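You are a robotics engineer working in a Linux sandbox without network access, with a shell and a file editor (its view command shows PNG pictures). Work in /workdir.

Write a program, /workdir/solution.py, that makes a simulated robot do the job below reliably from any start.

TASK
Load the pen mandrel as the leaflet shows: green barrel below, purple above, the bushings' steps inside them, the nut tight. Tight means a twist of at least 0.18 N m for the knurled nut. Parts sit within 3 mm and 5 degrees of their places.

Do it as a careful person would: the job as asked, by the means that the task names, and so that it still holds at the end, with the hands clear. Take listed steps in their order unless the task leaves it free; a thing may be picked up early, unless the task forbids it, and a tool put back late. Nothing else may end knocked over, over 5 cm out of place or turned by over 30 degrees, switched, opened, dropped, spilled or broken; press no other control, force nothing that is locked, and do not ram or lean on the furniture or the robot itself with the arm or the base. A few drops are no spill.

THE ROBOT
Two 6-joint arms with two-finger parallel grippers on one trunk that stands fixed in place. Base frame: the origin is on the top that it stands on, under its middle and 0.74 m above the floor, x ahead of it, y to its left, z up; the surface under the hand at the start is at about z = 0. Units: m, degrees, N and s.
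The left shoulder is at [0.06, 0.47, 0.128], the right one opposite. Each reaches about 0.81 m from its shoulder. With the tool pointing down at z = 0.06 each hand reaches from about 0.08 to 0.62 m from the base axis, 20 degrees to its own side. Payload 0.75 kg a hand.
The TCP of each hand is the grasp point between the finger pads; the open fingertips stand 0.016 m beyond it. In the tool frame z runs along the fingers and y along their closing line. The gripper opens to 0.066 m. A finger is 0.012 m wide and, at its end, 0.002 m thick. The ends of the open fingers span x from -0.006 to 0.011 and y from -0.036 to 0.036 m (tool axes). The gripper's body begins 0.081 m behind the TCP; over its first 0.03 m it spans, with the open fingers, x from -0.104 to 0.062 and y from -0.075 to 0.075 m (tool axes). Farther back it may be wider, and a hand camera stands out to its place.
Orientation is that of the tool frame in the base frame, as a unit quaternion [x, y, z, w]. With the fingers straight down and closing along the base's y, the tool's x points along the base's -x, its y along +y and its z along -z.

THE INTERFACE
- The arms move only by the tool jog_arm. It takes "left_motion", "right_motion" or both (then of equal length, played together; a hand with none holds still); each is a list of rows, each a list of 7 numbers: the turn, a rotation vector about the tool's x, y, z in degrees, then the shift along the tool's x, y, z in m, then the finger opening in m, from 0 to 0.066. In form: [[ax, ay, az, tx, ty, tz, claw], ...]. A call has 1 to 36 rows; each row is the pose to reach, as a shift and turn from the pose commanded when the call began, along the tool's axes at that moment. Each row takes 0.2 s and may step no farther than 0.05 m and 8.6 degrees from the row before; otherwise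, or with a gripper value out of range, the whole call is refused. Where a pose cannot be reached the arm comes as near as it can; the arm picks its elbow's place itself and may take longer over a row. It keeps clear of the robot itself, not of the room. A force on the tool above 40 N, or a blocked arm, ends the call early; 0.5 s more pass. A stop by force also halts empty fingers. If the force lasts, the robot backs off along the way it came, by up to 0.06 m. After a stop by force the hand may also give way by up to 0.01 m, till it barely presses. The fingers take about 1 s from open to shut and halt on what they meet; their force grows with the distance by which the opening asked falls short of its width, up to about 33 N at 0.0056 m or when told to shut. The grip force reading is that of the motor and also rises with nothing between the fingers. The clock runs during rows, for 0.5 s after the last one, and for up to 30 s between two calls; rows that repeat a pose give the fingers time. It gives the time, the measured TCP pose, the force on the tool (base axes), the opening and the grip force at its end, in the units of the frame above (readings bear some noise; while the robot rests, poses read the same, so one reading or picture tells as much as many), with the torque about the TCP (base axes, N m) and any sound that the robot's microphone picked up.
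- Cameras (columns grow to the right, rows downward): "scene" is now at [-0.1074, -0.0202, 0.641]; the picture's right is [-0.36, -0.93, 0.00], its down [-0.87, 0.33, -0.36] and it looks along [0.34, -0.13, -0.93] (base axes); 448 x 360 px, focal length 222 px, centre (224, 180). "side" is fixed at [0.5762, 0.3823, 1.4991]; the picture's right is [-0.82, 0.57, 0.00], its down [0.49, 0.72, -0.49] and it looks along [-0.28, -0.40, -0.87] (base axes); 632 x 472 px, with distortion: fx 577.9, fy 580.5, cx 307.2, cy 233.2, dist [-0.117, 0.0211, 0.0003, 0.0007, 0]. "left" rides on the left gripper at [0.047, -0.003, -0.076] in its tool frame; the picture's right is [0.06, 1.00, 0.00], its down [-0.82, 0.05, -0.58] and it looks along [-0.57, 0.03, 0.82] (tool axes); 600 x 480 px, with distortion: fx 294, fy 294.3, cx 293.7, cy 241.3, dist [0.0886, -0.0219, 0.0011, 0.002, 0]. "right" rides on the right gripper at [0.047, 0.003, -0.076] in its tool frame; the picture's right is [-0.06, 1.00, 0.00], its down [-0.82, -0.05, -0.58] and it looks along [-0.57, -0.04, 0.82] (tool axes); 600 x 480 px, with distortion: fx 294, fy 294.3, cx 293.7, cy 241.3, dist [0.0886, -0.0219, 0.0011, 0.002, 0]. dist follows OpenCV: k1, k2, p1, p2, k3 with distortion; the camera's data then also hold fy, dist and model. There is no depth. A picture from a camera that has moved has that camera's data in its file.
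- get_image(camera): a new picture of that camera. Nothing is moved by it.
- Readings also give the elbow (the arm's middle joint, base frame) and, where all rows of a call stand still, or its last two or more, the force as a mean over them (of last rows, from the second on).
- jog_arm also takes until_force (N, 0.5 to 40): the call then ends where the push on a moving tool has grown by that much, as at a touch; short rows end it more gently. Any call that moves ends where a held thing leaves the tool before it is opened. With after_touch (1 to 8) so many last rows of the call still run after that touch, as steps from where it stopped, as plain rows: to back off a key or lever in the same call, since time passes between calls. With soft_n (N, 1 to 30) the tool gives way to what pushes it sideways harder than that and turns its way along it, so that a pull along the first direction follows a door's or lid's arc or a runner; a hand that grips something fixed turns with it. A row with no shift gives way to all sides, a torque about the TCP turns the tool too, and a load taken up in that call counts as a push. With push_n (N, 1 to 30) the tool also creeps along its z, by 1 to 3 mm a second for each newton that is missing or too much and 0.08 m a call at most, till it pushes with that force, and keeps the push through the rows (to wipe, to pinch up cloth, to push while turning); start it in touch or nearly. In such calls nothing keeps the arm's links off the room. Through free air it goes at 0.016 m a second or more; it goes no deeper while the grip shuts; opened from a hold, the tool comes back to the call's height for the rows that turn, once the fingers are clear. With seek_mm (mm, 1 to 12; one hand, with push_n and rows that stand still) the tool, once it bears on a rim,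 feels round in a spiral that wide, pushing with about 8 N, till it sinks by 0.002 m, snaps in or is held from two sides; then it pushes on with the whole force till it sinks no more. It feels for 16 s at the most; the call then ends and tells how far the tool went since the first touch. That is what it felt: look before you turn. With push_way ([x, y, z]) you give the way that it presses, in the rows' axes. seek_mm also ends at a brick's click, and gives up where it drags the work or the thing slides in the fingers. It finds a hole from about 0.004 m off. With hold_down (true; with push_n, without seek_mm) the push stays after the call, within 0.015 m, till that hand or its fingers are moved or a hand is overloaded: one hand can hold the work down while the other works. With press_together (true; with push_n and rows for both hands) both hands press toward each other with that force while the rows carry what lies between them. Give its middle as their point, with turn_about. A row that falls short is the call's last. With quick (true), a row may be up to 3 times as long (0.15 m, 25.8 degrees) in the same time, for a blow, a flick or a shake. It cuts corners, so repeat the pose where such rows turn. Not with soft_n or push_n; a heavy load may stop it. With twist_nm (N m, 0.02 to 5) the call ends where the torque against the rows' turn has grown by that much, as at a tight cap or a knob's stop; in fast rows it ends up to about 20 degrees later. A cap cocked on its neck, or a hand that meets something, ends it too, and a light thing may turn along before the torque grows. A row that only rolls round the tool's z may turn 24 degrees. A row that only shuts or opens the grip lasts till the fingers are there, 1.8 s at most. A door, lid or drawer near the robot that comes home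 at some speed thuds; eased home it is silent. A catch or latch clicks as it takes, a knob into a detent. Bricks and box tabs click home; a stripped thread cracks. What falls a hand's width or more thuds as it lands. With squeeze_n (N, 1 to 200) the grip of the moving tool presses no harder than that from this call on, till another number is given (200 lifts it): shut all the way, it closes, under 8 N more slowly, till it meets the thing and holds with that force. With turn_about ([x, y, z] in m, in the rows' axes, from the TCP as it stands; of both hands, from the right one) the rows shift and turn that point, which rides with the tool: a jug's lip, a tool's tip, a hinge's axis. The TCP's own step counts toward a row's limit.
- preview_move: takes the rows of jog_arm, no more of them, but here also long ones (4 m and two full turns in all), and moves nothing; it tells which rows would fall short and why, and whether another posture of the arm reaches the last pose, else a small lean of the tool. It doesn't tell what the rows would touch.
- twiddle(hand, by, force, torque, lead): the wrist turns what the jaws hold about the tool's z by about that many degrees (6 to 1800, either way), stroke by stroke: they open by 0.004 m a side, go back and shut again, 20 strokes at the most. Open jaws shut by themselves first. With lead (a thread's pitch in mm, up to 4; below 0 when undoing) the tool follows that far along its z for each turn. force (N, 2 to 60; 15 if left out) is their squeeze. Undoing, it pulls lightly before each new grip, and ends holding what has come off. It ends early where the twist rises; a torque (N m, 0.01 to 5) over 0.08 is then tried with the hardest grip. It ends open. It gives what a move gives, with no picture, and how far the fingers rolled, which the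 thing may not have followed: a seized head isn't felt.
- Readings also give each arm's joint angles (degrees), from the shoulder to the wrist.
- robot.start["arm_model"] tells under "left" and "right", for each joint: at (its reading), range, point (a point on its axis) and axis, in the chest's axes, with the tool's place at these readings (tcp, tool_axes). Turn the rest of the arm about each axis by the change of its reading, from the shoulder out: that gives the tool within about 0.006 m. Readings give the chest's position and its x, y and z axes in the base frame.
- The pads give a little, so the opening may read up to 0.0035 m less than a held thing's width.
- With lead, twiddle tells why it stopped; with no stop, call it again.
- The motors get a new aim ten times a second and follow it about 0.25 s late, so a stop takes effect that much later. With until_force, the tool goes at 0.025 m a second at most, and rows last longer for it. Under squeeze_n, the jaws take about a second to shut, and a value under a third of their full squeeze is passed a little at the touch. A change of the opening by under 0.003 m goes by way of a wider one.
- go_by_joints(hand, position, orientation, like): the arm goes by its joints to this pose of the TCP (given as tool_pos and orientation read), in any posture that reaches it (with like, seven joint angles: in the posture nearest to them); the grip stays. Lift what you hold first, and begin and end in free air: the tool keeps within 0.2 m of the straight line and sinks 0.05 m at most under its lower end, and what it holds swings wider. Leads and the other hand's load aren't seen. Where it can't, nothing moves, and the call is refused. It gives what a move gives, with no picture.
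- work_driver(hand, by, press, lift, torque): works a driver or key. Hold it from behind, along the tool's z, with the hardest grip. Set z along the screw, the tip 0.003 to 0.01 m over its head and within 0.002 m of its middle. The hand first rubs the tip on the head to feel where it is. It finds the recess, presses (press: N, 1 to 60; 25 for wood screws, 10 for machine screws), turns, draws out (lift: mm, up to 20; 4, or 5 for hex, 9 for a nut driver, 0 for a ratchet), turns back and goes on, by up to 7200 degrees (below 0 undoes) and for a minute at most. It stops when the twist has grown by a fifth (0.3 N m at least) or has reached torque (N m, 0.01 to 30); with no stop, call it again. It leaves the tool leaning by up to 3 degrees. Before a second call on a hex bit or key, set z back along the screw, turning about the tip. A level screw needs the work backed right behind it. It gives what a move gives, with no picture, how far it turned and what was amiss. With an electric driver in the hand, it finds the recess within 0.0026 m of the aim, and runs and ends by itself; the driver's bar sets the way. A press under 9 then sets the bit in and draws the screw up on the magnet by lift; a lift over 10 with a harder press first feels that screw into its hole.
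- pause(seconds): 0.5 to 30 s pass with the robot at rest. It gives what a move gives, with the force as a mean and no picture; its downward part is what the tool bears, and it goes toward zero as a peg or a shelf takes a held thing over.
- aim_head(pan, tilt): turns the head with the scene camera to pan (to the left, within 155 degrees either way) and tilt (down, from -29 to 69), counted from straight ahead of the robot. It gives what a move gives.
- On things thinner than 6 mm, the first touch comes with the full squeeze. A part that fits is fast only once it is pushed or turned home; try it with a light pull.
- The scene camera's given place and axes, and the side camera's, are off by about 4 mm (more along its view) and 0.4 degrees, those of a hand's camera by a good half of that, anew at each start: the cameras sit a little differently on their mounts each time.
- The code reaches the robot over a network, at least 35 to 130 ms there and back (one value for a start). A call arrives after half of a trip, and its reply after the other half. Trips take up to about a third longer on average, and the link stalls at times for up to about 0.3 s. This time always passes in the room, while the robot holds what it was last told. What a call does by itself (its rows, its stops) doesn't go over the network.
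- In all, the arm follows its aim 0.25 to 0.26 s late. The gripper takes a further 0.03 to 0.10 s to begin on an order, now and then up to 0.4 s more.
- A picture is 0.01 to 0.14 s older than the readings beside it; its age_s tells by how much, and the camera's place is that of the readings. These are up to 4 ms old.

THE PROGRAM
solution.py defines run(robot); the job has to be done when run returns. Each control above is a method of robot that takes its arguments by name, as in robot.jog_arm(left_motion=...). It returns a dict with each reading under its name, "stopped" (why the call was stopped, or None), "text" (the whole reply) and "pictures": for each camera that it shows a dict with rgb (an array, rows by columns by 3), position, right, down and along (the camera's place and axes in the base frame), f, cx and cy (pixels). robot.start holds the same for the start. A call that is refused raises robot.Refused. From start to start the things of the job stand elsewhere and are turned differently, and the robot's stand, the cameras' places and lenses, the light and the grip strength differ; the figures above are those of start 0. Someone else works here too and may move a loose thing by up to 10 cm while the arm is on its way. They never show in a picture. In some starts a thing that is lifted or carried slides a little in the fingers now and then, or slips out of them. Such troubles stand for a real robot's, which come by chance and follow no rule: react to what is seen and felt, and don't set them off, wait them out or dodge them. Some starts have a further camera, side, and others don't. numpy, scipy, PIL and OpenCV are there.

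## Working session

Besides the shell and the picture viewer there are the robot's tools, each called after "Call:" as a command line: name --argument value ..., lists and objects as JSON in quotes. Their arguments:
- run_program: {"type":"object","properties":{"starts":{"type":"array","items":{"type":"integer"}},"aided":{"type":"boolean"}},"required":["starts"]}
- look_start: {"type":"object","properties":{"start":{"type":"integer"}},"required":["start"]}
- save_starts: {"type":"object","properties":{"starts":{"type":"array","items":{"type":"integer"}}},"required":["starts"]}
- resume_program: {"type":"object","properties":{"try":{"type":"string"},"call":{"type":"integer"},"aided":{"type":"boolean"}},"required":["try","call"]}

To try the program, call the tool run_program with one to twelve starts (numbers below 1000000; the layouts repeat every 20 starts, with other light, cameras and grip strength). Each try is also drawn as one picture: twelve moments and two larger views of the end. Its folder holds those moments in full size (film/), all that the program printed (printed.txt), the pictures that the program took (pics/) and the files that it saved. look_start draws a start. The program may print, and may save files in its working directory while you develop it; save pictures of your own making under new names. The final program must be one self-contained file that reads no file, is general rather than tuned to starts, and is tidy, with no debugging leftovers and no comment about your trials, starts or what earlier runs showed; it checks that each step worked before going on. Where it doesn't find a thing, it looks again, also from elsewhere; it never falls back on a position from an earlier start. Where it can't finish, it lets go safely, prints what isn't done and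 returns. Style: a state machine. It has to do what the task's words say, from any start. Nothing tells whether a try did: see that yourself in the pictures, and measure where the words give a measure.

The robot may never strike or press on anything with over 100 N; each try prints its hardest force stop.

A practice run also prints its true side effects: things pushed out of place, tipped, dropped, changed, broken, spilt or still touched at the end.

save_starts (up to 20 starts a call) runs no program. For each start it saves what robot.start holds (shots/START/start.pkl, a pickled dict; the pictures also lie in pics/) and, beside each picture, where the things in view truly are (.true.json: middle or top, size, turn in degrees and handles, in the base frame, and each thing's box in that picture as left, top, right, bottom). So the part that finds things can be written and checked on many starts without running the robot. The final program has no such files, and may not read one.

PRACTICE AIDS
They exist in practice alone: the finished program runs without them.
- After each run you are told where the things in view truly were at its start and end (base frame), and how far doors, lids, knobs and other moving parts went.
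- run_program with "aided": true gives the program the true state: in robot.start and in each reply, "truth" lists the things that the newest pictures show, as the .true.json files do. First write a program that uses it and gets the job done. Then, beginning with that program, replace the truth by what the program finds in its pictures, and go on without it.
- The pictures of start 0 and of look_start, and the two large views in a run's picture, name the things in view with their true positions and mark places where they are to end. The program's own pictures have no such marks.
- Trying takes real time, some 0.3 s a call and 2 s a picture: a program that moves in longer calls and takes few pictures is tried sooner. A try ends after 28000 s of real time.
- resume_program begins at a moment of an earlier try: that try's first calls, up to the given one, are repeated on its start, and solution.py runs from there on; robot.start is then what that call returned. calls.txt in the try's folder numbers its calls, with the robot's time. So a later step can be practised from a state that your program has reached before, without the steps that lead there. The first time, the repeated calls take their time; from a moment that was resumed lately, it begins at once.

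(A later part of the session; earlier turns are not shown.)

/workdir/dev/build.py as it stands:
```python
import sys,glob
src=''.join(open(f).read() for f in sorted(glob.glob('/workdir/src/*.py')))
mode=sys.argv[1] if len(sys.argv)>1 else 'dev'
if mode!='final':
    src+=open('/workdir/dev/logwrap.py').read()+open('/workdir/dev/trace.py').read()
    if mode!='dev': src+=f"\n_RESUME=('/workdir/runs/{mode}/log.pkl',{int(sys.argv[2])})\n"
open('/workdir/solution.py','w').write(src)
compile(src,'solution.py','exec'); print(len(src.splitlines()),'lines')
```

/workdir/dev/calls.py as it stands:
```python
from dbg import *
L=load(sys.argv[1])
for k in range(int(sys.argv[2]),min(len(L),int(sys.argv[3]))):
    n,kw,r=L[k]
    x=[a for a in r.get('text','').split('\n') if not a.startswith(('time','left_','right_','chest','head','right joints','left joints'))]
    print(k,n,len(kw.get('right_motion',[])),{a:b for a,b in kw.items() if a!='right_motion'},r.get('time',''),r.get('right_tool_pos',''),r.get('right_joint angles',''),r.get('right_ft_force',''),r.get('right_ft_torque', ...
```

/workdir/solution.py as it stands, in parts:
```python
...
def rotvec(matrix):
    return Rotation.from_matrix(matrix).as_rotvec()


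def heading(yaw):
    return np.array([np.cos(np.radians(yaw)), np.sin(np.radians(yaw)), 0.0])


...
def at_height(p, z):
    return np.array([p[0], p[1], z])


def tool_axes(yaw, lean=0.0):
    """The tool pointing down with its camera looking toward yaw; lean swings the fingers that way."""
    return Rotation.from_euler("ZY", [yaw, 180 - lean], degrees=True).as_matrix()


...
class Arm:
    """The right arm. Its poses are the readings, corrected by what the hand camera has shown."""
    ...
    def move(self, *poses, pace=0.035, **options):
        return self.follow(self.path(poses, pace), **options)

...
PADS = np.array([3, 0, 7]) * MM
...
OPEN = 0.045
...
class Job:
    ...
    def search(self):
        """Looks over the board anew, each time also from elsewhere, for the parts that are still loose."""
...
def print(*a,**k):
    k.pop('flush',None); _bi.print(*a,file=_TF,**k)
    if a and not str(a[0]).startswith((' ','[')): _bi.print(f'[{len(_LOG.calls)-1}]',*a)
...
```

Call:
run_program --starts '[82,83,84,85,86,87,88]' --aided true

```text
start 82: the program ran to its end; ended at 552 s after 375 calls; force stops 0; side effects: none; picture: runs/020_start82/film.png
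truly, at the start (base frame, m): black spacer middle [0.165, -0.12, 0.024], turned 90.0 degrees; green pen barrel middle [0.235, -0.37, 0.041], turned 90.0 degrees; double bushing middle [0.165, 0.0, 0.03], turned 90.0 degrees; purple pen barrel middle [0.235, -0.09, 0.036], turned 90.0 degrees; end bushing middle [0.165, -0.06, 0.027], turned 90.0 degrees; black spacer middle [0.165, -0.34, 0.024], turned 90.0 degrees; knurled nut middle [0.2, -0.46, 0.023], turned -90.0 degrees; mandrel leaflet middle [0.419, -0.326, 0.133], turned -93.0 degrees; blue t-shirt middle [0.342, 0.233, 0.031]; red t-shirt middle [0.668, -0.323, 0.031]; mandrel stand middle [0.2, -0.23, 0.126], turned -90.0 degrees; mandrel parts board middle [0.2, -0.23, 0.013], turned -90.0 degrees; folded green t-shirt middle [0.095, 0.195, 0.031], turned -89.0 degrees; folded green t-shirt middle [0.105, 0.199, 0.01], turned -91.0 degrees
truly, at the end (base frame, m): black spacer middle [0.165, -0.12, 0.024], turned 90.0 degrees; end bushing middle [0.2, -0.229, 0.08], turned 132.0 degrees; green pen barrel middle [0.2, -0.229, 0.111], turned 132.0 degrees; double bushing middle [0.2, -0.229, 0.145], turned 59.0 degrees; purple pen barrel middle [0.2, -0.23, 0.174], turned 85.0 degrees; end bushing middle [0.2, -0.23, 0.199], turned 63.0 degrees; black spacer middle [0.2, -0.23, 0.06], turned 134.0 degrees; knurled nut middle [0.2, -0.46, 0.023], turned -90.0 degrees; mandrel stand middle [0.2, -0.23, 0.126], turned -90.0 degrees; blue t-shirt middle [0.342, 0.233, 0.031]; mandrel parts board middle [0.2, -0.23, 0.013], turned -90.0 degrees; mandrel leaflet middle [0.419, -0.326, 0.133], turned -93.0 degrees; folded green t-shirt middle [0.095, 0.195, 0.031], turned -89.0 degrees; folded green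 t-shirt middle [0.105, 0.199, 0.01], turned -91.0 degrees
[162] test: dropped
[316] test: dropped
[375] Not done: black spacer, knurled nut

start 83: the program ran to its end; ended at 612 s after 334 calls; force stops 0; side effects: none; picture: runs/020_start83/film.png
truly, at the start (base frame, m): black spacer middle [0.165, -0.12, 0.024], turned 90.0 degrees; green pen barrel middle [0.235, -0.37, 0.041], turned 90.0 degrees; purple pen barrel middle [0.235, -0.09, 0.036], turned 90.0 degrees; black spacer middle [0.165, -0.34, 0.024], turned 90.0 degrees; knurled nut middle [0.2, -0.46, 0.023], turned -90.0 degrees; mandrel leaflet middle [0.439, -0.282, 0.133], turned -95.0 degrees; blue t-shirt middle [0.342, 0.233, 0.031]; mandrel stand middle [0.2, -0.23, 0.126], turned -90.0 degrees; mandrel parts board middle [0.2, -0.23, 0.013], turned -90.0 degrees; folded green t-shirt middle [0.095, 0.195, 0.031], turned -89.0 degrees
truly, at the end (base frame, m): black spacer middle [0.165, -0.12, 0.024], turned 90.0 degrees; green pen barrel middle [0.267, -0.398, 0.024], turned 48.0 degrees; double bushing middle [0.165, 0.0, 0.03], turned 90.0 degrees; purple pen barrel middle [0.235, -0.09, 0.036], turned 90.0 degrees; end bushing middle [0.165, -0.06, 0.027], turned 90.0 degrees; knurled nut middle [0.2, -0.46, 0.023], turned -90.0 degrees; mandrel stand middle [0.2, -0.23, 0.126], turned -90.0 degrees; blue t-shirt middle [0.342, 0.233, 0.031]; mandrel parts board middle [0.2, -0.23, 0.013], turned -90.0 degrees; mandrel leaflet middle [0.439, -0.282, 0.133], turned -95.0 degrees; folded green t-shirt middle [0.095, 0.195, 0.031], turned -89.0 degrees; folded green t-shirt middle [0.105, 0.199, 0.01], turned -91.0 degrees
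[156] test: dropped
[190] what was taken for the green barrel is out of reach
[190] no green barrel is to be had
[226] what was taken for the green barrel is out of reach
[226] no green barrel is to be had
[261] what was taken for the green barrel is out of reach
[261] no green barrel is to be had
[296] what was taken for the green barrel is out of reach
[296] no green barrel is to be had
[332] what was taken for the green barrel is out of reach
[332] no green barrel is to be had
[334] Not done: green barrel, double bushing, purple barrel, upper end bushing, black spacer, knurled nut

start 84: the program ran to its end; ended at 485 s after 346 calls; force stops 0; side effects: none; picture: runs/020_start84/film.png
truly, at the start (base frame, m): black spacer middle [0.165, -0.12, 0.024], turned 90.0 degrees; green pen barrel middle [0.235, -0.37, 0.041], turned 90.0 degrees; double bushing middle [0.165, 0.0, 0.03], turned 90.0 degrees; purple pen barrel middle [0.235, -0.09, 0.036], turned 90.0 degrees; black spacer middle [0.165, -0.34, 0.024], turned 90.0 degrees; knurled nut middle [0.2, -0.46, 0.023], turned -90.0 degrees; mandrel leaflet middle [0.424, -0.329, 0.133], turned -98.0 degrees; blue t-shirt middle [0.342, 0.233, 0.031]; red t-shirt middle [0.668, -0.323, 0.031]; mandrel stand middle [0.2, -0.23, 0.126], turned -90.0 degrees; mandrel parts board middle [0.2, -0.23, 0.013], turned -90.0 degrees; folded green t-shirt middle [0.095, 0.195, 0.031], turned -89.0 degrees; folded green t-shirt middle [0.105, 0.199, 0.01], turned -91.0 degrees
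truly, at the end (base frame, m): green pen barrel middle [0.201, -0.23, 0.111], turned 130.0 degrees; double bushing middle [0.135, -0.015, 0.022], turned 25.0 degrees; purple pen barrel middle [0.237, -0.09, 0.036], turned 90.0 degrees; end bushing middle [0.168, -0.06, 0.027], turned 90.0 degrees; black spacer middle [0.221, -0.31, 0.024], turned 141.0 degrees; knurled nut middle [0.199, -0.46, 0.023], turned -90.0 degrees; blue t-shirt middle [0.342, 0.233, 0.031]; mandrel stand middle [0.201, -0.23, 0.126], turned -90.0 degrees; mandrel parts board middle [0.201, -0.23, 0.013], turned -90.0 degrees; folded green t-shirt middle [0.095, 0.195, 0.031], turned -89.0 degrees; folded green t-shirt middle [0.105, 0.199, 0.01], turned -91.0 degrees; mandrel leaflet middle [0.424, -0.329, 0.133], turned -98.0 degrees
[38] test: dropped
[72] what was taken for the black spacer is out of reach
[72] what was taken for the black spacer is out of reach
[282] test: dropped
[334] the hand did not get where it was sent
[336] the hand did not get where it was sent
[338] the hand did not get where it was sent
[340] the hand did not get where it was sent
[342] the hand did not get where it was sent
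[346] Not done: double bushing, purple barrel, upper end bushing, black spacer, knurled nut

start 85: the program ran to its end; ended at 652 s after 637 calls; force stops 0; side effects: none; picture: runs/020_start85/film.png
truly, at the start (base frame, m): black spacer middle [0.165, -0.12, 0.024], turned 90.0 degrees; end bushing middle [0.165, -0.4, 0.025], turned 90.0 degrees; green pen barrel middle [0.235, -0.37, 0.041], turned 90.0 degrees; double bushing middle [0.165, 0.0, 0.03], turned 90.0 degrees; purple pen barrel middle [0.235, -0.09, 0.036], turned 90.0 degrees; end bushing middle [0.165, -0.06, 0.027], turned 90.0 degrees; black spacer middle [0.165, -0.34, 0.024], turned 90.0 degrees; knurled nut middle [0.2, -0.46, 0.023], turned -90.0 degrees; mandrel leaflet middle [0.429, -0.304, 0.133], turned -82.0 degrees; blue t-shirt middle [0.342, 0.233, 0.031]; red t-shirt middle [0.668, -0.323, 0.031]; mandrel stand middle [0.2, -0.23, 0.126], turned -90.0 degrees; mandrel parts board middle [0.2, -0.23, 0.013], turned -90.0 degrees; folded green t-shirt middle [0.095, 0.195, 0.031], turned -89.0 degrees; folded green t-shirt middle [0.105, 0.199, 0.01], turned -91.0 degrees
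truly, at the end (base frame, m): black spacer middle [0.165, -0.12, 0.024], turned 90.0 degrees; end bushing middle [0.109, -0.328, 0.008], turned 90.0 degrees; green pen barrel middle [0.235, -0.37, 0.041], turned 90.0 degrees; double bushing middle [0.165, 0.0, 0.03], turned 90.0 degrees; purple pen barrel middle [0.235, -0.09, 0.036], turned 90.0 degrees; end bushing middle [0.165, -0.06, 0.027], turned 90.0 degrees; black spacer middle [0.2, -0.23, 0.06], turned 127.0 degrees; knurled nut middle [0.2, -0.46, 0.023], turned -90.0 degrees; mandrel stand middle [0.2, -0.23, 0.126], turned -90.0 degrees; blue t-shirt middle [0.342, 0.233, 0.031]; mandrel leaflet middle [0.429, -0.304, 0.133], turned -82.0 degrees; mandrel parts board middle [0.2, -0.23, 0.013], turned -90.0 degrees; folded green t-shirt middle [0.095, 0.195, 0.031], turned -89.0 degrees; folded green t-shirt middle [0.105, 0.199, 0.01], turned -91.0 degrees
[163] the fingers do not get round the lower end bushing
[260] the fingers do not get round the lower end bushing
[364] the fingers do not get round the lower end bushing
[456] the fingers do not get round the lower end bushing
[515] the fingers do not get round the lower end bushing
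[635] test: dropped
[637] Not done: lower end bushing, green barrel, double bushing, purple barrel, upper end bushing, black spacer, knurled nut

start 86: the program ran to its end; ended at 908 s after 473 calls; force stops 0; side effects: none; picture: runs/020_start86/film.png
truly, at the start (base frame, m): black spacer middle [0.165, -0.12, 0.024], turned 90.0 degrees; end bushing middle [0.165, -0.4, 0.025], turned 90.0 degrees; green pen barrel middle [0.235, -0.37, 0.041], turned 90.0 degrees; double bushing middle [0.165, 0.0, 0.03], turned 90.0 degrees; purple pen barrel middle [0.235, -0.09, 0.036], turned 90.0 degrees; end bushing middle [0.165, -0.06, 0.027], turned 90.0 degrees; black spacer middle [0.165, -0.34, 0.024], turned 90.0 degrees; knurled nut middle [0.2, -0.46, 0.023], turned -90.0 degrees; mandrel leaflet middle [0.436, -0.315, 0.133], turned -97.0 degrees; blue t-shirt middle [0.342, 0.233, 0.031]; mandrel stand middle [0.2, -0.23, 0.126], turned -90.0 degrees; red t-shirt middle [0.668, -0.323, 0.031]; mandrel parts board middle [0.2, -0.23, 0.013], turned -90.0 degrees; folded green t-shirt middle [0.095, 0.195, 0.031], turned -89.0 degrees; folded green t-shirt middle [0.105, 0.199, 0.01], turned -91.0 degrees
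truly, at the end (base frame, m): black spacer middle [0.165, -0.12, 0.024], turned 90.0 degrees; end bushing middle [0.201, -0.228, 0.08], turned 134.0 degrees; green pen barrel middle [0.202, -0.227, 0.111], turned 26.0 degrees; double bushing middle [0.202, -0.228, 0.145], turned 68.0 degrees; purple pen barrel middle [0.202, -0.227, 0.174], turned 85.0 degrees; end bushing middle [0.136, -0.063, 0.022], turned 93.0 degrees; black spacer middle [0.201, -0.228, 0.06], turned 130.0 degrees; knurled nut middle [0.2, -0.46, 0.023], turned -90.0 degrees; blue t-shirt middle [0.342, 0.233, 0.031]; mandrel stand middle [0.201, -0.228, 0.126], turned -91.0 degrees; mandrel parts board middle [0.2, -0.23, 0.013], turned -90.0 degrees; folded green t-shirt middle [0.095, 0.195, 0.031], turned -89.0 degrees; folded green t-shirt middle [0.105, 0.199, 0.01], turned -91.0 degrees; mandrel leaflet middle [0.436, -0.315, 0.133], turned -97.0 degrees
[130] test: dropped
[264] test: dropped
[299] what was taken for the upper end bushing is out of reach
[303] what was taken for the upper end bushing is not there
[303] no upper end bushing is to be had
[347] what was taken for the upper end bushing is out of reach
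[347] no upper end bushing is to be had
[386] what was taken for the upper end bushing is not there
[386] no upper end bushing is to be had
[430] the upper end bushing is not where it was
[471] what was taken for the upper end bushing is not there
[471] no upper end bushing is to be had
[473] Not done: upper end bushing, black spacer, knurled nut

start 87: the program ran to its end; ended at 683 s after 397 calls; force stops 0; side effects: none; picture: runs/020_start87/film.png
truly, at the start (base frame, m): black spacer middle [0.165, -0.12, 0.024], turned 90.0 degrees; end bushing middle [0.165, -0.4, 0.025], turned 90.0 degrees; green pen barrel middle [0.235, -0.37, 0.041], turned 90.0 degrees; double bushing middle [0.165, 0.0, 0.03], turned 90.0 degrees; purple pen barrel middle [0.235, -0.09, 0.036], turned 90.0 degrees; end bushing middle [0.165, -0.06, 0.027], turned 90.0 degrees; black spacer middle [0.165, -0.34, 0.024], turned 90.0 degrees; knurled nut middle [0.2, -0.46, 0.023], turned -90.0 degrees; mandrel leaflet middle [0.419, -0.269, 0.133], turned -91.0 degrees; blue t-shirt middle [0.342, 0.233, 0.031]; red t-shirt middle [0.668, -0.323, 0.031]; mandrel stand middle [0.2, -0.23, 0.126], turned -90.0 degrees; mandrel parts board middle [0.2, -0.23, 0.013], turned -90.0 degrees; folded green t-shirt middle [0.095, 0.195, 0.031], turned -89.0 degrees; folded green t-shirt middle [0.105, 0.199, 0.01], turned -91.0 degrees
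truly, at the end (base frame, m): black spacer middle [0.165, -0.12, 0.024], turned 90.0 degrees; end bushing middle [0.201, -0.23, 0.08], turned 96.0 degrees; green pen barrel middle [0.201, -0.23, 0.111], turned 132.0 degrees; double bushing middle [0.156, -0.01, 0.031], turned -9.0 degrees; purple pen barrel middle [0.235, -0.09, 0.036], turned 90.0 degrees; end bushing middle [0.165, -0.06, 0.027], turned 90.0 degrees; black spacer middle [0.201, -0.23, 0.06], turned 132.0 degrees; knurled nut middle [0.2, -0.46, 0.023], turned -90.0 degrees; mandrel stand middle [0.201, -0.229, 0.126], turned -90.0 degrees; blue t-shirt middle [0.342, 0.233, 0.031]; mandrel parts board middle [0.2, -0.23, 0.013], turned -90.0 degrees; mandrel leaflet middle [0.419, -0.269, 0.133], turned -91.0 degrees; folded green t-shirt middle [0.095, 0.195, 0.031], turned -89.0 degrees; folded green t-shirt middle [0.105, 0.199, 0.01], turned -91.0 degrees
[218] test: dropped
[252] no double bushing is to be had
[289] what was taken for the double bushing is out of reach
[289] no double bushing is to be had
[324] no double bushing is to be had
[359] what was taken for the double bushing is out of reach
[359] what was taken for the double bushing is out of reach
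[359] no double bushing is to be had
[395] no double bushing is to be had
[397] Not done: double bushing, purple barrel, upper end bushing, black spacer, knurled nut

start 88: the program ran to its end; ended at 792 s after 530 calls; force stops 0; side effects: mandrel barrel1 is still touched; picture: runs/020_start88/film.png
truly, at the start (base frame, m): black spacer middle [0.165, -0.12, 0.024], turned 90.0 degrees; green pen barrel middle [0.235, -0.37, 0.041], turned 90.0 degrees; double bushing middle [0.165, 0.0, 0.03], turned 90.0 degrees; purple pen barrel middle [0.235, -0.09, 0.036], turned 90.0 degrees; black spacer middle [0.165, -0.34, 0.024], turned 90.0 degrees; knurled nut middle [0.2, -0.46, 0.023], turned -90.0 degrees; mandrel leaflet middle [0.421, -0.331, 0.133], turned -95.0 degrees; blue t-shirt middle [0.342, 0.233, 0.031]; mandrel stand middle [0.2, -0.23, 0.126], turned -90.0 degrees; mandrel parts board middle [0.2, -0.23, 0.013], turned -90.0 degrees; folded green t-shirt middle [0.095, 0.195, 0.031], turned -89.0 degrees
truly, at the end (base frame, m): black spacer middle [0.2, -0.23, 0.06], turned 89.0 degrees; end bushing middle [0.201, -0.229, 0.08], turned 110.0 degrees; green pen barrel middle [0.201, -0.229, 0.111], turned 131.0 degrees; double bushing middle [0.2, -0.229, 0.145], turned 70.0 degrees; purple pen barrel middle [0.226, -0.136, 0.278], turned -178.0 degrees; black spacer middle [0.228, -0.323, 0.023], turned -37.0 degrees; knurled nut middle [0.2, -0.46, 0.023], turned -90.0 degrees; mandrel stand middle [0.2, -0.23, 0.126], turned -90.0 degrees; blue t-shirt middle [0.342, 0.233, 0.031]; mandrel parts board middle [0.2, -0.23, 0.013], turned -90.0 degrees; mandrel leaflet middle [0.421, -0.331, 0.133], turned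 -95.0 degrees; folded green t-shirt middle [0.095, 0.195, 0.031], turned -89.0 degrees; folded green t-shirt middle [0.105, 0.199, 0.01], turned -91.0 degrees
[46] test: dropped
[80] what was taken for the black spacer is out of reach
[80] what was taken for the black spacer is out of reach
[320] test: dropped
[357] the hand did not get where it was sent
[399] what was taken for the purple barrel is out of reach
[399] no purple barrel is to be had
[437] the hand did not get where it was sent
[475] the hand did not get where it was sent
[527] the hand did not get where it was sent
[528] the hand did not get where it was sent
[529] the hand did not get where it was sent
[530] the hand did not get where it was sent
[530] Not done: purple barrel, upper end bushing, black spacer, knurled nut
```

```bash
cd /workdir && cut -c1-220 runs/020_start85/trace.txt | sed -n 1,140p
```

```text
[0] t=None find_mandrel black spacer
[1] t=None survey black spacer
      cal [0.9] [-0.  -0.3 -3.2  0.1 -0.8]
      cal [0.9  0.91] [-0.  -0.3 -3.3  0.1 -1.5]
      cal [0.9  0.91 0.91] [ 0.6 -0.7 -3.4 -0.1 -4. ]
      cal [0.89 0.89 0.88 0.87] [ 0.  -0.2 -3.4  0.1 -3.2]
      cal [0.89 0.91 0.9  0.88 0.8 ] [ 0.1 -1.  -3.4  0.4 -3.2]
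      cal [0.89 0.91 0.91 0.85 0.65 0.81] [-0.1 -0.2 -3.4 -0.  -3.1]
      cal [0.89 0.9  0.9  0.86 0.69 0.81 0.83] [ 0.5 -0.3 -3.4 -0.1 -3.1]
      cal [0.9  0.9  0.89 0.85 0.68 0.81 0.81 0.56] [ 0.6 -0.3 -3.4 -0.1 -3.1]
      scene Scene(board=array([ 0.2074, -0.2351,  0.016 ]), yaw=np.float64(89.01462340762912), foot=array([ 0.2074, -0.2349,  0.016 ]), loaded=0)
       [ 0.2399 -0.3767  0.041 ]  {'green barrel': 0.79}
       [ 0.1741 -0.1247  0.024 ]  {'black spacer': 0.77, 'upper end bushing': 0.49, 'lower end bushing': 0.47, 'double bushing': 0.41}
       [ 0.2033 -0.4666  0.023 ]  {'knurled nut': 0.77}
       [ 0.1755 -0.0647  0.0265]  {'upper end bushing': 0.76, 'double bushing': 0.65, 'lower end bushing': 0.51, 'black spacer': 0.48}
       [ 0.1697 -0.3449  0.024 ]  {'black spacer': 0.74, 'upper end bushing': 0.48, 'lower end bushing': 0.47, 'double bushing': 0.43}
       [ 0.2452 -0.0949  0.036 ]  {'purple barrel': 0.72}
       [ 0.1691 -0.4055  0.0245]  {'lower end bushing': 0.71, 'upper end bushing': 0.58, 'double bushing': 0.52, 'black spacer': 0.38}
       [ 0.1768 -0.0037  0.03  ]  {'double bushing': 0.58, 'upper end bushing': 0.54, 'lower end bushing': 0.48, 'black spacer': 0.41}
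[26] t=61.6 choose black spacer
[26] t=61.6 approach black spacer
      hold swing -40 lean -8 edge 0.0 
      locate black spacer 0.72 by [0.  0.1 0.9]
      locate upper end bushing 0.50 by [-4.5  2.3  0.2]
      locate lower end bushing 0.39 by [0.4 0.5 0.1]
      locate double bushing 0.39 by [-2.  -0.4  0.1]
[39] t=96.8 pick_up black spacer
      locate black spacer 0.60 by [-0.6 -0.2  0.9]
      settle True [ 0.  -0.2 -0.   0.6  0.4  0.5]
   [44] {'squeeze_n': 200} p [ 0.172  -0.344   0.0368] f [-4.0, -3.4, -0.7] tz 0.0 w 0.0173 
      r_read 0.1646 [ 42.6 -18.2 149.5   9.4  55.9  33.1]
[45] t=104.4 carry black spacer
      held 0.77 foot by [ 0.   0.  -0.1] axis [ 8.2 -0. ] -> [9.1 0.2]
      rod [-0.1  0.1 -0.   0.   0.3 -0.9] agr 0.86
      truth: [ 0.2  -0.23] yaw -90.0 black spacer [3.0, 1.0] z[0.27, 0.293] t8
[47] t=109.0 thread black spacer
      settle True [-0.   0.2 -0.2  0.1  0.   0.5]
   [50] {'until_force': 18} p [ 0.2084 -0.2322  0.2525] f [3.1, 5.8, 3.5] tz 0.02 w 0.0173 
      down_to 0.2300 left 1.6
   [51] {'until_force': 18} p [ 0.2092 -0.2327  0.239 ] f [3.9, 4.7, 4.0] tz 0.01 w 0.0173 
      down_to 0.2190 left -0.9
[51] t=115.4 lower black spacer
[51] t=115.4 lean_to black spacer
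   [52] {'until_force': 18} p [ 0.209  -0.2329  0.1961] f [-1.3, -3.1, 6.1] tz -0.02 w 0.0173 
      down_to 0.1725 left 2.6
   [53] {'squeeze_n': 4} p [ 0.2093 -0.2319  0.1938] f [1.1, 1.8, 3.1] tz 0.0 w 0.018 
   [57] {'squeeze_n': 200} p [ 0.2065 -0.2365  0.1919] f [-4.1, -6.3, -3.7] tz 0.01 w 0.0173 
   [58] {'until_force': 18} p [ 0.2062 -0.2371  0.1179] f [-1.1, 0.1, 5.0] tz 0.06 w 0.0173 
      down_to 0.0983 left -1.2
[58] t=130.6 let_go black spacer
[60] t=133.3 check black spacer
      rod [ 0.2 -0.3  0.  -0.9 -1.3  1.5] agr 0.80
      truth: [ 0.2  -0.23] yaw -90.0 black spacer [0.0, 0.0] z[0.05, 0.07] t0
      rise black spacer 0.2
[62] t=134.1 choose lower end bushing
[62] t=134.1 approach lower end bushing
      hold swing 6 lean -16 edge 0.0 
      locate lower end bushing 0.84 by [ 0.3  0.7 -0.7]
      locate upper end bushing 0.59 by [-0.5  0.9 -0.4]
      locate double bushing 0.69 by [ 0.4 -2.1 -0.4]
      locate black spacer 0.40 by [ 4.   3.4 -0.1]
[160] t=152.2 pick_up lower end bushing
   [161] {} p [ 0.1739 -0.4001  0.0605] f [0.3, 1.7, 4.1] tz 0.03 w 0.0452 ["right hand out of reach, approached as far as the arm can: row 5 (row 5: the arm would meet the robot's body; short by 0.008 m and 0.0 degrees)
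      locate lower end bushing 0.82 by [-0.   0.1 -0.6]
   [163] {} p [ 0.1738 -0.4002  0.0604] f [1.3, -0.3, 3.3] tz 0.04 w 0.0452 ["right hand out of reach, approached as far as the arm can: row 1 (row 1: the arm would meet the robot's body; short by 0.029 m and 1.0 degrees
      settle False [ -0.1  -0.5  -0.2  -0.5  -1.5 -27.2]
the fingers do not get round the lower end bushing
[163] t=156.0 recover lower end bushing
[163] t=156.0 get_clear lower end bushing
[165] t=160.6 take_stock lower end bushing
      rod [ 0.1 -0.2 -0.  -0.8 -1.1  0.3] agr 0.86
      truth: [ 0.2  -0.23] yaw -90.0 black spacer [0.0, 0.0] z[0.05, 0.07] t0
      rise lower end bushing None
[167] t=165.2 search lower end bushing
      scene Scene(board=array([ 0.2074, -0.2351,  0.016 ]), yaw=np.float64(89.01462340762912), foot=array([ 0.2074, -0.2349,  0.016 ]), loaded=1)
       [ 0.2032 -0.4657  0.023 ]  {'knurled nut': 0.79, 'upper end bushing': 0.36, 'double bushing': 0.33, 'lower end bushing': 0.24}
       [ 0.2397 -0.3757  0.041 ]  {'green barrel': 0.72, 'knurled nut': 0.14}
       [ 0.1739 -0.125   0.024 ]  {'black spacer': 0.71, 'upper end bushing': 0.49, 'lower end bushing': 0.47, 'double bushing': 0.46}
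       [ 0.1689 -0.4046  0.0245]  {'lower end bushing': 0.7, 'upper end bushing': 0.62, 'double bushing': 0.59, 'black spacer': 0.43}
       [ 0.1753 -0.0644  0.0265]  {'upper end bushing': 0.68, 'double bushing': 0.62, 'lower end bushing': 0.58, 'black spacer': 0.5}
       [ 0.245  -0.0954  0.036 ]  {'purple barrel': 0.67}
       [ 0.1768 -0.0045  0.03  ]  {'double bushing': 0.55, 'lower end bushing': 0.54, 'upper end bushing': 0.5, 'black spacer': 0.43}
       [ 0.3481 -0.2887  0.01  ]  {'black spacer': 0.39}
[198] t=203.3 choose lower end bushing
[198] t=203.3 approach lower end bushing
      hold swing 10 lean -16 edge 0.0 
      locate lower end bushing 0.80 by [ 0.4 -0.3 -0.5]
      locate upper end bushing 0.63 by [ 0.6 -0.1 -0. ]
      locate double bushing 0.67 by [-0.2 -0.3 -0.4]
      locate black spacer 0.60 by [ 0.   4.5 -0.2]
[257] t=244.7 pick_up lower end bushing
   [258] {} p [ 0.1719 -0.3997  0.068 ] f [0.6, 1.1, 4.1] tz -0.01 w 0.0451 ["right hand out of reach, approached as far as the arm can: row 2 (row 2: the arm would meet the robot's body; short by 0.004 m and 0.0 degrees
      locate lower end bushing 0.79 by [ 0.   0.2 -0.6]
   [260] {} p [ 0.1718 -0.3998  0.0678] f [0.7, 0.7, 4.4] tz -0.04 w 0.0451 ["right hand out of reach, approached as far as the arm can: row 1 (row 1: the arm would meet the robot's body; short by 0.037 m and 2.0 degrees
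      settle False [ -0.9  -0.5  -0.6   1.2  -1.8 -34.4]
the fingers do not get round the lower end bushing
[260] t=247.8 recover lower end bushing
[260] t=247.8 get_clear lower end bushing
[262] t=252.2 take_stock lower end bushing
      rod [ 0.2 -0.2 -0.  -0.7 -1.5  0.2] agr 0.85
      truth: [ 0.2  -0.23] yaw -90.0 black spacer [0.0, 0.0] z[0.05, 0.07] t0
      rise lower end bushing None
[264] t=256.8 search lower end bushing
      scene Scene(board=array([ 0.2074, -0.2351,  0.016 ]), yaw=np.float64(89.01462340762912), foot=array([ 0.2074, -0.2349,  0.016 ]), loaded=1)
       [ 0.176  -0.0633  0.0265]  {'upper end bushing': 0.81, 'double bushing': 0.7, 'lower end bushing': 0.7, 'black spacer': 0.52}
       [ 0.2032 -0.4666  0.023 ]  {'knurled nut': 0.76}
       [ 0.2401 -0.3759  0.041 ]  {'green barrel': 0.7, 'double bushing': 0.25, 'upper end bushing': 0.25, 'lower end bushing': 0.22, 'knurled nut': 0.17}
       [ 0.1742 -0.1238  0.024 ]  {'black spacer': 0.69, 'upper end bushing': 0.47, 'lower end bushing': 0.47, 'double bushing': 0.45}
       [ 0.169  -0.4049  0.0245]  {'lower end bushing': 0.65, 'upper end bushing': 0.58, 'double bushing': 0.53, 'black spacer': 0.42}
       [ 0.2452 -0.0955  0.036 ]  {'purple barrel': 0.64, 'upper end bushing': 0.25, 'lower end bushing': 0.25, 'double bushing': 0.23}
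       [ 0.1764 -0.0022  0.0265]  {'upper end bushing': 0.55, 'lower end bushing': 0.55, 'double bushing': 0.54, 'black spacer': 0.41}
       [ 0.3487 -0.2894  0.01  ]  {'black spacer': 0.38}
[296] t=303.3 choose lower end bushing
[296] t=303.3 approach lower end bushing
      hold swing 9 lean -16 edge 2.0 
      locate lower end bushing 0.82 by [ 0.2  0.2 -0.6]
      locate upper end bushing 0.59 by [-0.6  0.3 -0.4]
      locate double bushing 0.68 by [-0.4 -0.5 -0.5]
      locate black spacer 0.62 by [-0.4  2.3  0. ]
[361] t=351.8 pick_up lower end bushing
   [362] {} p [ 0.1723 -0.398   0.0739] f [0.1, 0.3, 4.5] tz -0.04 w 0.0448 ["right hand out of reach, approached as far as the arm can: row 2 (row 2: the arm would meet the robot's body; short by 0.01 m and 0.0 degrees)
      locate lower end bushing 0.80 by [-0.   0.  -0.4]
   [364] {} p [ 0.1721 -0.3981  0.0738] f [-0.1, 0.5, 3.6] tz -0.02 w 0.0448 ["right hand out of reach, approached as far as the arm can: row 1 (row 1: the arm would meet the robot's body; short by 0.023 m and 1.0 degree
      settle False [ -1.2  -0.6  -0.2   2.2  -2.2 -40.7]
the fingers do not get round the lower end bushing
[364] t=355.0 recover lower end bushing
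[364] t=355.0 get_clear lower end bushing
[366] t=359.4 take_stock lower end bushing
      rod [ 0.1 -0.1 -0.  -0.9 -1.1  0.4] agr 0.85
      truth: [ 0.2  -0.23] yaw -90.0 black spacer [0.0, 0.0] z[0.05, 0.07] t0
      rise lower end bushing None
[368] t=364.0 search lower end bushing
      scene Scene(board=array([ 0.2074, -0.2351,  0.016 ]), yaw=np.float64(89.01462340762912), foot=array([ 0.2074, -0.2349,  0.016 ]), loaded=1)
       [ 0.2029 -0.4659  0.023 ]  {'knurled nut': 0.78, 'upper end bushing': 0.28, 'lower end bushing': 0.28, 'double bushing': 0.25}
       [ 0.2399 -0.3759  0.041 ]  {'green barrel': 0.76}
       [ 0.169  -0.4044  0.0245]  {'lower end bushing': 0.71, 'upper end bushing': 0.65, 'double bushing': 0.61, 'black spacer': 0.45}
       [ 0.1753 -0.0643  0.0265]  {'upper end bushing': 0.71, 'lower end bushing': 0.63, 'double bushing': 0.62, 'black spacer': 0.54}
       [ 0.1741 -0.1245  0.024 ]  {'black spacer': 0.71, 'upper end bushing': 0.51, 'double bushing': 0.49, 'lower end bushing': 0.48}
       [ 0.2446 -0.096   0.036 ]  {'purple barrel': 0.67}
       [ 0.1769 -0.0004  0.0245]  {'lower end bushing': 0.56, 'double bushing': 0.55, 'upper end bushing': 0.53, 'black spacer': 0.43}
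```

```bash
cd /workdir && grep -n "hold swing\|r_read\|settle\|out of reach" runs/020_start85/trace.txt | cut -c1-200 | tail -22; echo; for r in runs/016_* runs/017_* runs/018_* runs/019_* runs/020_*; do echo "$r $(grep -A14 'approach lower end' $r/trace.txt | grep 'swing\|r_read' | head -2 | tr -s ' ' | tr '\n' ' ' | cut -c1-120) $(grep 'cal ' $r/trace.txt | sed -n 8p | sed 's/.*\] \[/[/')"; done; cd dev; python calls.py 020_start85 62 70 | cut -c1-330
```

```text
57:      hold swing 6 lean -16 edge 0.0 
63:   [161] {} p [ 0.1739 -0.4001  0.0605] f [0.3, 1.7, 4.1] tz 0.03 w 0.0452 ["right hand out of reach, approached as far as the arm can: row 5 (row 5: the arm would meet the robot's body; short by 0
65:   [163] {} p [ 0.1738 -0.4002  0.0604] f [1.3, -0.3, 3.3] tz 0.04 w 0.0452 ["right hand out of reach, approached as far as the arm can: row 1 (row 1: the arm would meet the robot's body; short by 
66:      settle False [ -0.1  -0.5  -0.2  -0.5  -1.5 -27.2]
86:      hold swing 10 lean -16 edge 0.0 
92:   [258] {} p [ 0.1719 -0.3997  0.068 ] f [0.6, 1.1, 4.1] tz -0.01 w 0.0451 ["right hand out of reach, approached as far as the arm can: row 2 (row 2: the arm would meet the robot's body; short by 
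94:   [260] {} p [ 0.1718 -0.3998  0.0678] f [0.7, 0.7, 4.4] tz -0.04 w 0.0451 ["right hand out of reach, approached as far as the arm can: row 1 (row 1: the arm would meet the robot's body; short by 
95:      settle False [ -0.9  -0.5  -0.6   1.2  -1.8 -34.4]
115:      hold swing 9 lean -16 edge 2.0 
121:   [362] {} p [ 0.1723 -0.398   0.0739] f [0.1, 0.3, 4.5] tz -0.04 w 0.0448 ["right hand out of reach, approached as far as the arm can: row 2 (row 2: the arm would meet the robot's body; short by
123:   [364] {} p [ 0.1721 -0.3981  0.0738] f [-0.1, 0.5, 3.6] tz -0.02 w 0.0448 ["right hand out of reach, approached as far as the arm can: row 1 (row 1: the arm would meet the robot's body; short b
124:      settle False [ -1.2  -0.6  -0.2   2.2  -2.2 -40.7]
143:      hold swing 10 lean -16 edge 0.0 
149:   [454] {} p [ 0.1715 -0.3987  0.0761] f [0.6, -0.4, 3.9] tz 0.07 w 0.045 ["right hand out of reach, approached as far as the arm can: row 1 (row 1: the arm would meet the robot's body; short by 
151:   [456] {} p [ 0.1714 -0.3987  0.0758] f [0.6, 0.2, 4.2] tz 0.12 w 0.045 ["right hand out of reach, approached as far as the arm can: row 1 (row 1: the arm would meet the robot's body; short by 0
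152:      settle False [ -1.3  -0.1  -0.6   1.7  -2.8 -42.2]
173:      hold swing 10 lean -8 edge 0.0 
180:   [515] {} p [ 0.1711 -0.401   0.0428] f [-0.2, 0.7, 4.8] tz -0.05 w 0.045 ["right hand out of reach, approached as far as the arm can: row 1 (row 1: the arm would meet the robot's body; short by
181:      settle False [-0.  -0.3 -0.1  0.7 -1.  -8.3]
200:      hold swing 9 lean -16 edge 3.5 
207:      settle True [ 0.1 -0.2  0.5  0.   0.6  0.1]
209:      r_read 0.1270 [ 33.4 -16.2 150.7   1.7  61.7  -2.3]

runs/016_start40  hold swing 9 lean -16 edge 0.0  r_read 0.1253 [ 35.9 -16.5 151. -0.7 61.7 -1.5]  [ 0.3 -0.4 -1.2  0.1 -3.9]
runs/016_start41  hold swing 0 lean -16 edge 0.0  r_read 0.1269 [ 32.5 -16.3 150.5 1.1 62.2 2.6]  [ 0.5  0.3 -0.6 -0.9 -3.5]
runs/016_start42  hold swing 3 lean -16 edge 0.0  r_read 0.1245 [ 32.4 -16.9 151.2 2.2 61.8 -3.6]  [ 0.1 -0.4 -2.4  0.2  1.2]
runs/016_start43  hold swing 0 lean -16 edge 0.0  r_read 0.1273 [ 33.1 -16.4 150.7 0.9 61.6 -3. ]  [ 0.3 -0.2 -0.8 -0.1  3.2]
runs/016_start44  hold swing 3 lean -16 edge 0.0  r_read 0.1271 [ 33. -16.6 150.7 1.3 61.8 -2.8]  [ 0.2 -0.4 -1.9  0.   1. ]
runs/016_start45  hold swing 9 lean -16 edge 3.5  r_read 0.1311 [ 33.3 -15.6 150.1 1.6 61.4 -2.8]  [ 0.7 -0.6 -3.4 -0.  -2.9]
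runs/016_start46  hold swing -6 lean -16 edge 0.0  r_read 0.1283 [ 34.3 -18. 152.1 -0.7 59.5 -0.6]  [-0.3  0.2  1.8  2.5  4.3]
runs/016_start47  hold swing 0 lean -16 edge 0.0  r_read 0.1290 [ 33.2 -16.8 151.1 1.6 60.5 -2.4]  [ 0.2 -0.6 -1.4  1.2  1.8]
runs/016_start48  hold swing 3 lean -16 edge 0.0  r_read 0.1257 [ 34.1 -16.7 151.2 0.4 61.3 -0.9]  [ 0.4 -0.6 -1.   0.5 -0. ]
runs/016_start50  hold swing -9 lean -16 edge 0.0  r_read 0.1252 [ 32.2 -16.2 151.2 -1.8 61.3 5.7]  [-0.3 -1.2  3.3  0.4  0.5]
runs/016_start52  hold swing -3 lean -16 edge 0.0  r_read 0.1274 [ 32.9 -17.1 151.4 1.5 60.5 -2. ]  [ 0.2 -0.6 -0.2  1.3  2.6]
runs/016_start54  hold swing -3 lean -16 edge 0.0  r_read 0.1258 [ 31.4 -17.8 152. 4.3 60.6 -1.1]  [ 0.4 -0.5 -3.4  1.2  3.4]
runs/017_start0  hold swing 3 lean -16 edge 0.0  r_read 0.1253 [ 33.3 -16.7 151. 0.7 61.7 2. ]  [ 0.1 -0.3 -1.3 -0.  -3.7]
runs/017_start1  hold swing 3 lean -16 edge 0.0  r_read 0.1267 [ 33.5 -16.4 150.4 0.4 62.6 1.9]  [ 0.   0.4 -0.7 -1.  -3.6]
runs/017_start2  hold swing 3 lean -16 edge 0.0  r_read 0.1251 [ 32.6 -17.3 151.2 1.9 61.9 -3.3]  [ 0.7 -0.3 -2.3  0.   1.2]
runs/017_start49  hold swing 3 lean -16 edge 0.0  r_read 0.1265 [ 35.4 -19.4 152.9 1.6 59. -1.7]  [ 0.4 -0.6 -2.5  3.9  0.5]
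runs/017_start51  hold swing -3 lean -16 edge 2.0  r_read 0.1272 [ 31.9 -15.3 149.6 0.1 63.5 1.4]  [ 0.1 -0.   0.4 -1.7  0.3]
runs/017_start53  hold swing -3 lean -16 edge 0.0  r_read 0.1256 [ 32.5 -15.9 150.6 -0.7 62.2 5.8]  [ 0.1 -0.6  1.3 -0.3 -4.2]
runs/017_start55  hold swing 0 lean -8 edge 0.0  hold swing 3 lean -16 edge 0.0  [ 0.9 -0.8 -1.1  0.1  0.3]
runs/017_start57  hold swing -3 lean -16 edge 0.0  r_read 0.1239 [ 30.2 -15.2 149.4 0.1 64.7 0.6]  [ 0.3 -0.   0.7 -2.7  0.7]
runs/017_start59  hold swing 3 lean -16 edge 0.0  r_read 0.1252 [ 32.3 -16.4 150.6 1.4 62.6 -1.3]  [ 0.1 -0.2 -1.9 -0.7 -1. ]
runs/017_start60  hold swing 6 lean -16 edge 0.0  r_read 0.1248 [ 34.2 -17.2 151. 0. 62.1 0.2]  [ 0.4 -0.2 -1.2 -0.1 -3.9]
runs/017_start61  hold swing 3 lean -16 edge 0.0  r_read 0.1260 [ 33.6 -16.1 150.3 0.3 62.6 1.3]  [ 0.4  0.1 -0.7 -0.8 -3.6]
runs/017_start62  hold swing 0 lean -16 edge 0.0  r_read 0.1243 [ 31.5 -17.4 151.3 2.5 61.9 -1.7]  [ 0.3 -0.4 -2.4  0.1  0.9]
runs/018_start63  hold swing 0 lean -16 edge 0.0  r_read 0.1264 [ 33.1 -16.7 150.5 1. 62.5 -3.8]  [ 0.  -0.  -0.8 -0.2  2.9]
runs/018_start64  hold swing 3 lean -16 edge 0.0  r_read 0.1255 [ 33.2 -17.2 150.8 1.3 62.4 -2.6]  [ 0.3 -0.2 -1.8 -0.3  0.9]
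runs/018_start65  hold swing 9 lean -16 edge 3.5  r_read 0.1255 [ 33.5 -16.7 150.9 1.5 62.1 -1.4]  [ 0.5 -0.6 -3.5  0.2 -3.3]
runs/018_start66  hold swing -6 lean -16 edge 0.0  r_read 0.1287 [ 34. -17.6 151.7 -0.6 59.9 -0.6]  [-0.4 -0.1  1.9  2.4  4.1]
runs/018_start67  hold swing 0 lean -16 edge 0.0  r_read 0.1269 [ 33.6 -17.9 151.5 1.8 60.9 -2.3]  [ 0.5 -0.6 -1.4  1.4  2. ]
runs/018_start68  hold swing 3 lean -16 edge 0.0  r_read 0.1261 [ 34.2 -16.9 151.1 0.3 61.5 -1. ]  [ 0.  -0.7 -1.   0.6 -0. ]
runs/018_start69  hold swing 6 lean -16 edge 0.0  r_read 0.1251 [ 36.5 -19.7 153. 1. 59.3 -3.2]  [ 0.3 -0.8 -2.4  4.   0.4]
runs/018_start70  hold swing -9 lean -16 edge 0.0  r_read 0.1258 [ 32.6 -16.8 150.9 -1.8 62. 5.5]  [ 0.1 -1.3  3.1  0.7  0.6]
runs/018_start71  hold swing 0 lean -8 edge 0.0  r_read 0.1275 [ 32.8 -23.4 154. -0.8 58.4 0.4]  [ 0.1  0.   0.5 -1.8  0.1]
runs/018_start72  hold swing 0 lean -16 edge 0.0  r_read 0.1263 [ 34.5 -17.9 151.5 0.4 61.2 -1.9]  [ 0.4 -0.5 -0.2  1.4  2.2]
runs/018_start73  hold swing 0 lean -16 edge 3.5  r_read 0.1282 [ 33. -15.2 150.1 -1.1 62.3 3.5]  [ 0.4 -0.7  1.3 -0.2 -4. ]
runs/018_start74  hold swing 6 lean -16 edge 0.0  r_read 0.1258 [ 33.8 -18.1 151.9 2.5 60.7 -6.6]  [ 0.8 -0.5 -3.3  1.3  3.4]
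runs/019_start75  hold swing 3 lean -16 edge 0.0   r_read 0.1246 [ 32.6 -17.1 150.9 1. 62.5 -3.1]  [ 0.7 -0.6 -1.2  0.3  0.7]
runs/019_start76  hold swing -9 lean -16 edge 2.0   r_read 0.1264 [ 30.4 -15.1 149.7 0.5 63.4 0.1]  [-0.2 -0.2  1.2 -1.4  4.9]
runs/019_start77  [ 0.4  0.1  0.8 -2.6  0.6]
runs/019_start78  hold swing 0 lean -8 edge 0.0   r_read 0.1251 [ 32.2 -24.2 153.9 0.1 59.8 -1.1]  [ 0.3 -0.2 -0.  -1.2  0.7]
runs/019_start79  hold swing 3 lean -16 edge 0.0   r_read 0.1267 [ 33.1 -16.6 150.5 1.1 62.5 -0.5]  [ 0.2 -0.2 -1.8 -0.6 -1.5]
runs/019_start80  hold swing 6 lean -16 edge 0.0   r_read 0.1274 [ 34.5 -17.3 150.7 -0.1 62.2 0.2]  [ 0.5 -0.6 -1.1  0.2 -3.6]
runs/019_start81  [ 0.1  0.3 -0.7 -0.9 -3.5]
runs/020_start82  hold swing 6 lean -16 edge 0.0   r_read 0.1250 [ 33.6 -17. 151. 1.3 62. -5. ]  [ 0.3 -0.3 -2.4  0.1  1. ]
runs/020_start83  hold swing 0 lean -16 edge 0.0   r_read 0.1257 [ 33. -16.7 150.7 1. 62.4 -3.4]  [ 0.1 -0.2 -0.8 -0.1  3.1]
runs/020_start84  hold swing 3 lean -16 edge 2.0   r_read 0.1285 [ 33.5 -16.2 150.2 1.1 62.2 -2.2]  [ 0.3 -0.4 -1.8 -0.3  0.8]
runs/020_start85  hold swing 6 lean -16 edge 0.0   hold swing 10 lean -16 edge 0.0   [ 0.6 -0.3 -3.4 -0.1 -3.1]
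runs/020_start86  hold swing -6 lean -16 edge 0.0   r_read 0.1287 [ 35.2 -17.8 151.7 -1. 60. -0.3]  [-0.1 -0.3  1.9  2.6  4.2]
runs/020_start87  hold swing 3 lean -16 edge 0.0   r_read 0.1267 [ 34.8 -17.7 151.4 1.1 61.2 -3.3]  [ 0.5 -0.7 -1.5  1.6  1.9]
runs/020_start88  hold swing 3 lean -16 edge 2.0   r_read 0.1273 [ 33.8 -16.3 150.9 0.2 61.3 -1.5]  [ 0.1 -0.9 -1.1  0.8 -0. ]
62 get_image 0 {'camera': 'right'}      
63 preview_move 14 {}      ["right hand would fall short: row 13, 14 (row 13: the arm would meet the robot's body; short by 0.025 m and 0.0 degrees; no clear posture reaches the last pose from here)"]
64 preview_move 14 {}      ["right hand would fall short: row 13, 14 (row 13: the arm would meet the robot's body; short by 0.029 m and 0.0 degrees; no clear posture reaches the last pose from here)"]
65 preview_move 14 {}      ["right hand would fall short: row 13, 14 (row 13: the arm would meet the robot's body; short by 0.027 m and 0.0 degrees; no clear posture reaches the last pose from here)"]
66 preview_move 14 {}      ["right hand would fall short: row 13, 14 (row 13: the arm would meet the robot's body; short by 0.032 m and 0.0 degrees; no clear posture reaches the last pose from here)"]
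67 preview_move 14 {}      ["right hand would fall short: row 13, 14 (row 13: the arm would meet the robot's body; short by 0.024 m and 0.0 degrees; no clear posture reaches the last pose from here)"]
68 preview_move 14 {}      ["right hand would fall short: row 13, 14 (row 13: the arm would meet the robot's body; short by 0.036 m and 1.0 degrees; no clear posture reaches the last pose from here)"]
69 preview_move 14 {}      ["right hand would fall short: row 13, 14 (row 13: the arm would meet the robot's body; short by 0.038 m and 1.0 degrees; no clear posture reaches the last pose from here)"]
```

```bash
cd /workdir && python dev/build.py dev && cat > /tmp/tail_map.py <<'E'

import os, re
_START=int(os.getcwd().split('start')[-1]) if 'start' in os.getcwd() else 0
def _run(robot):
    A=Arm(robot); A.claw=OPEN
    def scan(bear,lean,swing,z):
        ax=tool_axes(bear+swing,lean)
        P=lambda r,zz:(at_height(A.shoulder+heading(bear)*r,zz)-ax@PADS,ax)
        rs=np.arange(.150,.0985,-.0015)
        poses=[P(.19,z)]+[P(r,z) for r in rs]
        p0,f=A.reading[1:]
        rows=[[*np.degrees(rotvec(f.T@a)),*(p-p0)@f,A.claw] for p,a in poses][:36]
        t=robot.preview_move(right_motion=np.array(rows).tolist())['text']
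        if 'every row' in t: return '<99'
        m=re.search(r'row (\d+)',t); k=int(m.group(1))
        return ('%.1f'%(rs[k-3]*1e3) if k>2 else '>150')+('' if "robot's body" in t else '*')
    A.move((at_height(A.shoulder+heading(33)*.2,.2),tool_axes(33)))
    zs=(.02,.028,.036,.045,.055,.07,.085,.1,.12,.15)
    print('z',zs)
    if _START%2:
        for lean in (0,-8,-16,-22,-28,-35,-45):
            print('bear33 lean',lean,[scan(33,lean,0,z) for z in zs])
    else:
        for sw in (-20,-10,10,20):
            print('bear33 lean-16 swing',sw,[scan(33,-16,sw,z) for z in zs])
        for b in (0,25,40,70):
            print('bear',b,'lean-16',[scan(b,-16,0,z) for z in zs])
E
cat /tmp/tail_map.py >> solution.py
```

```text
1675 lines
```

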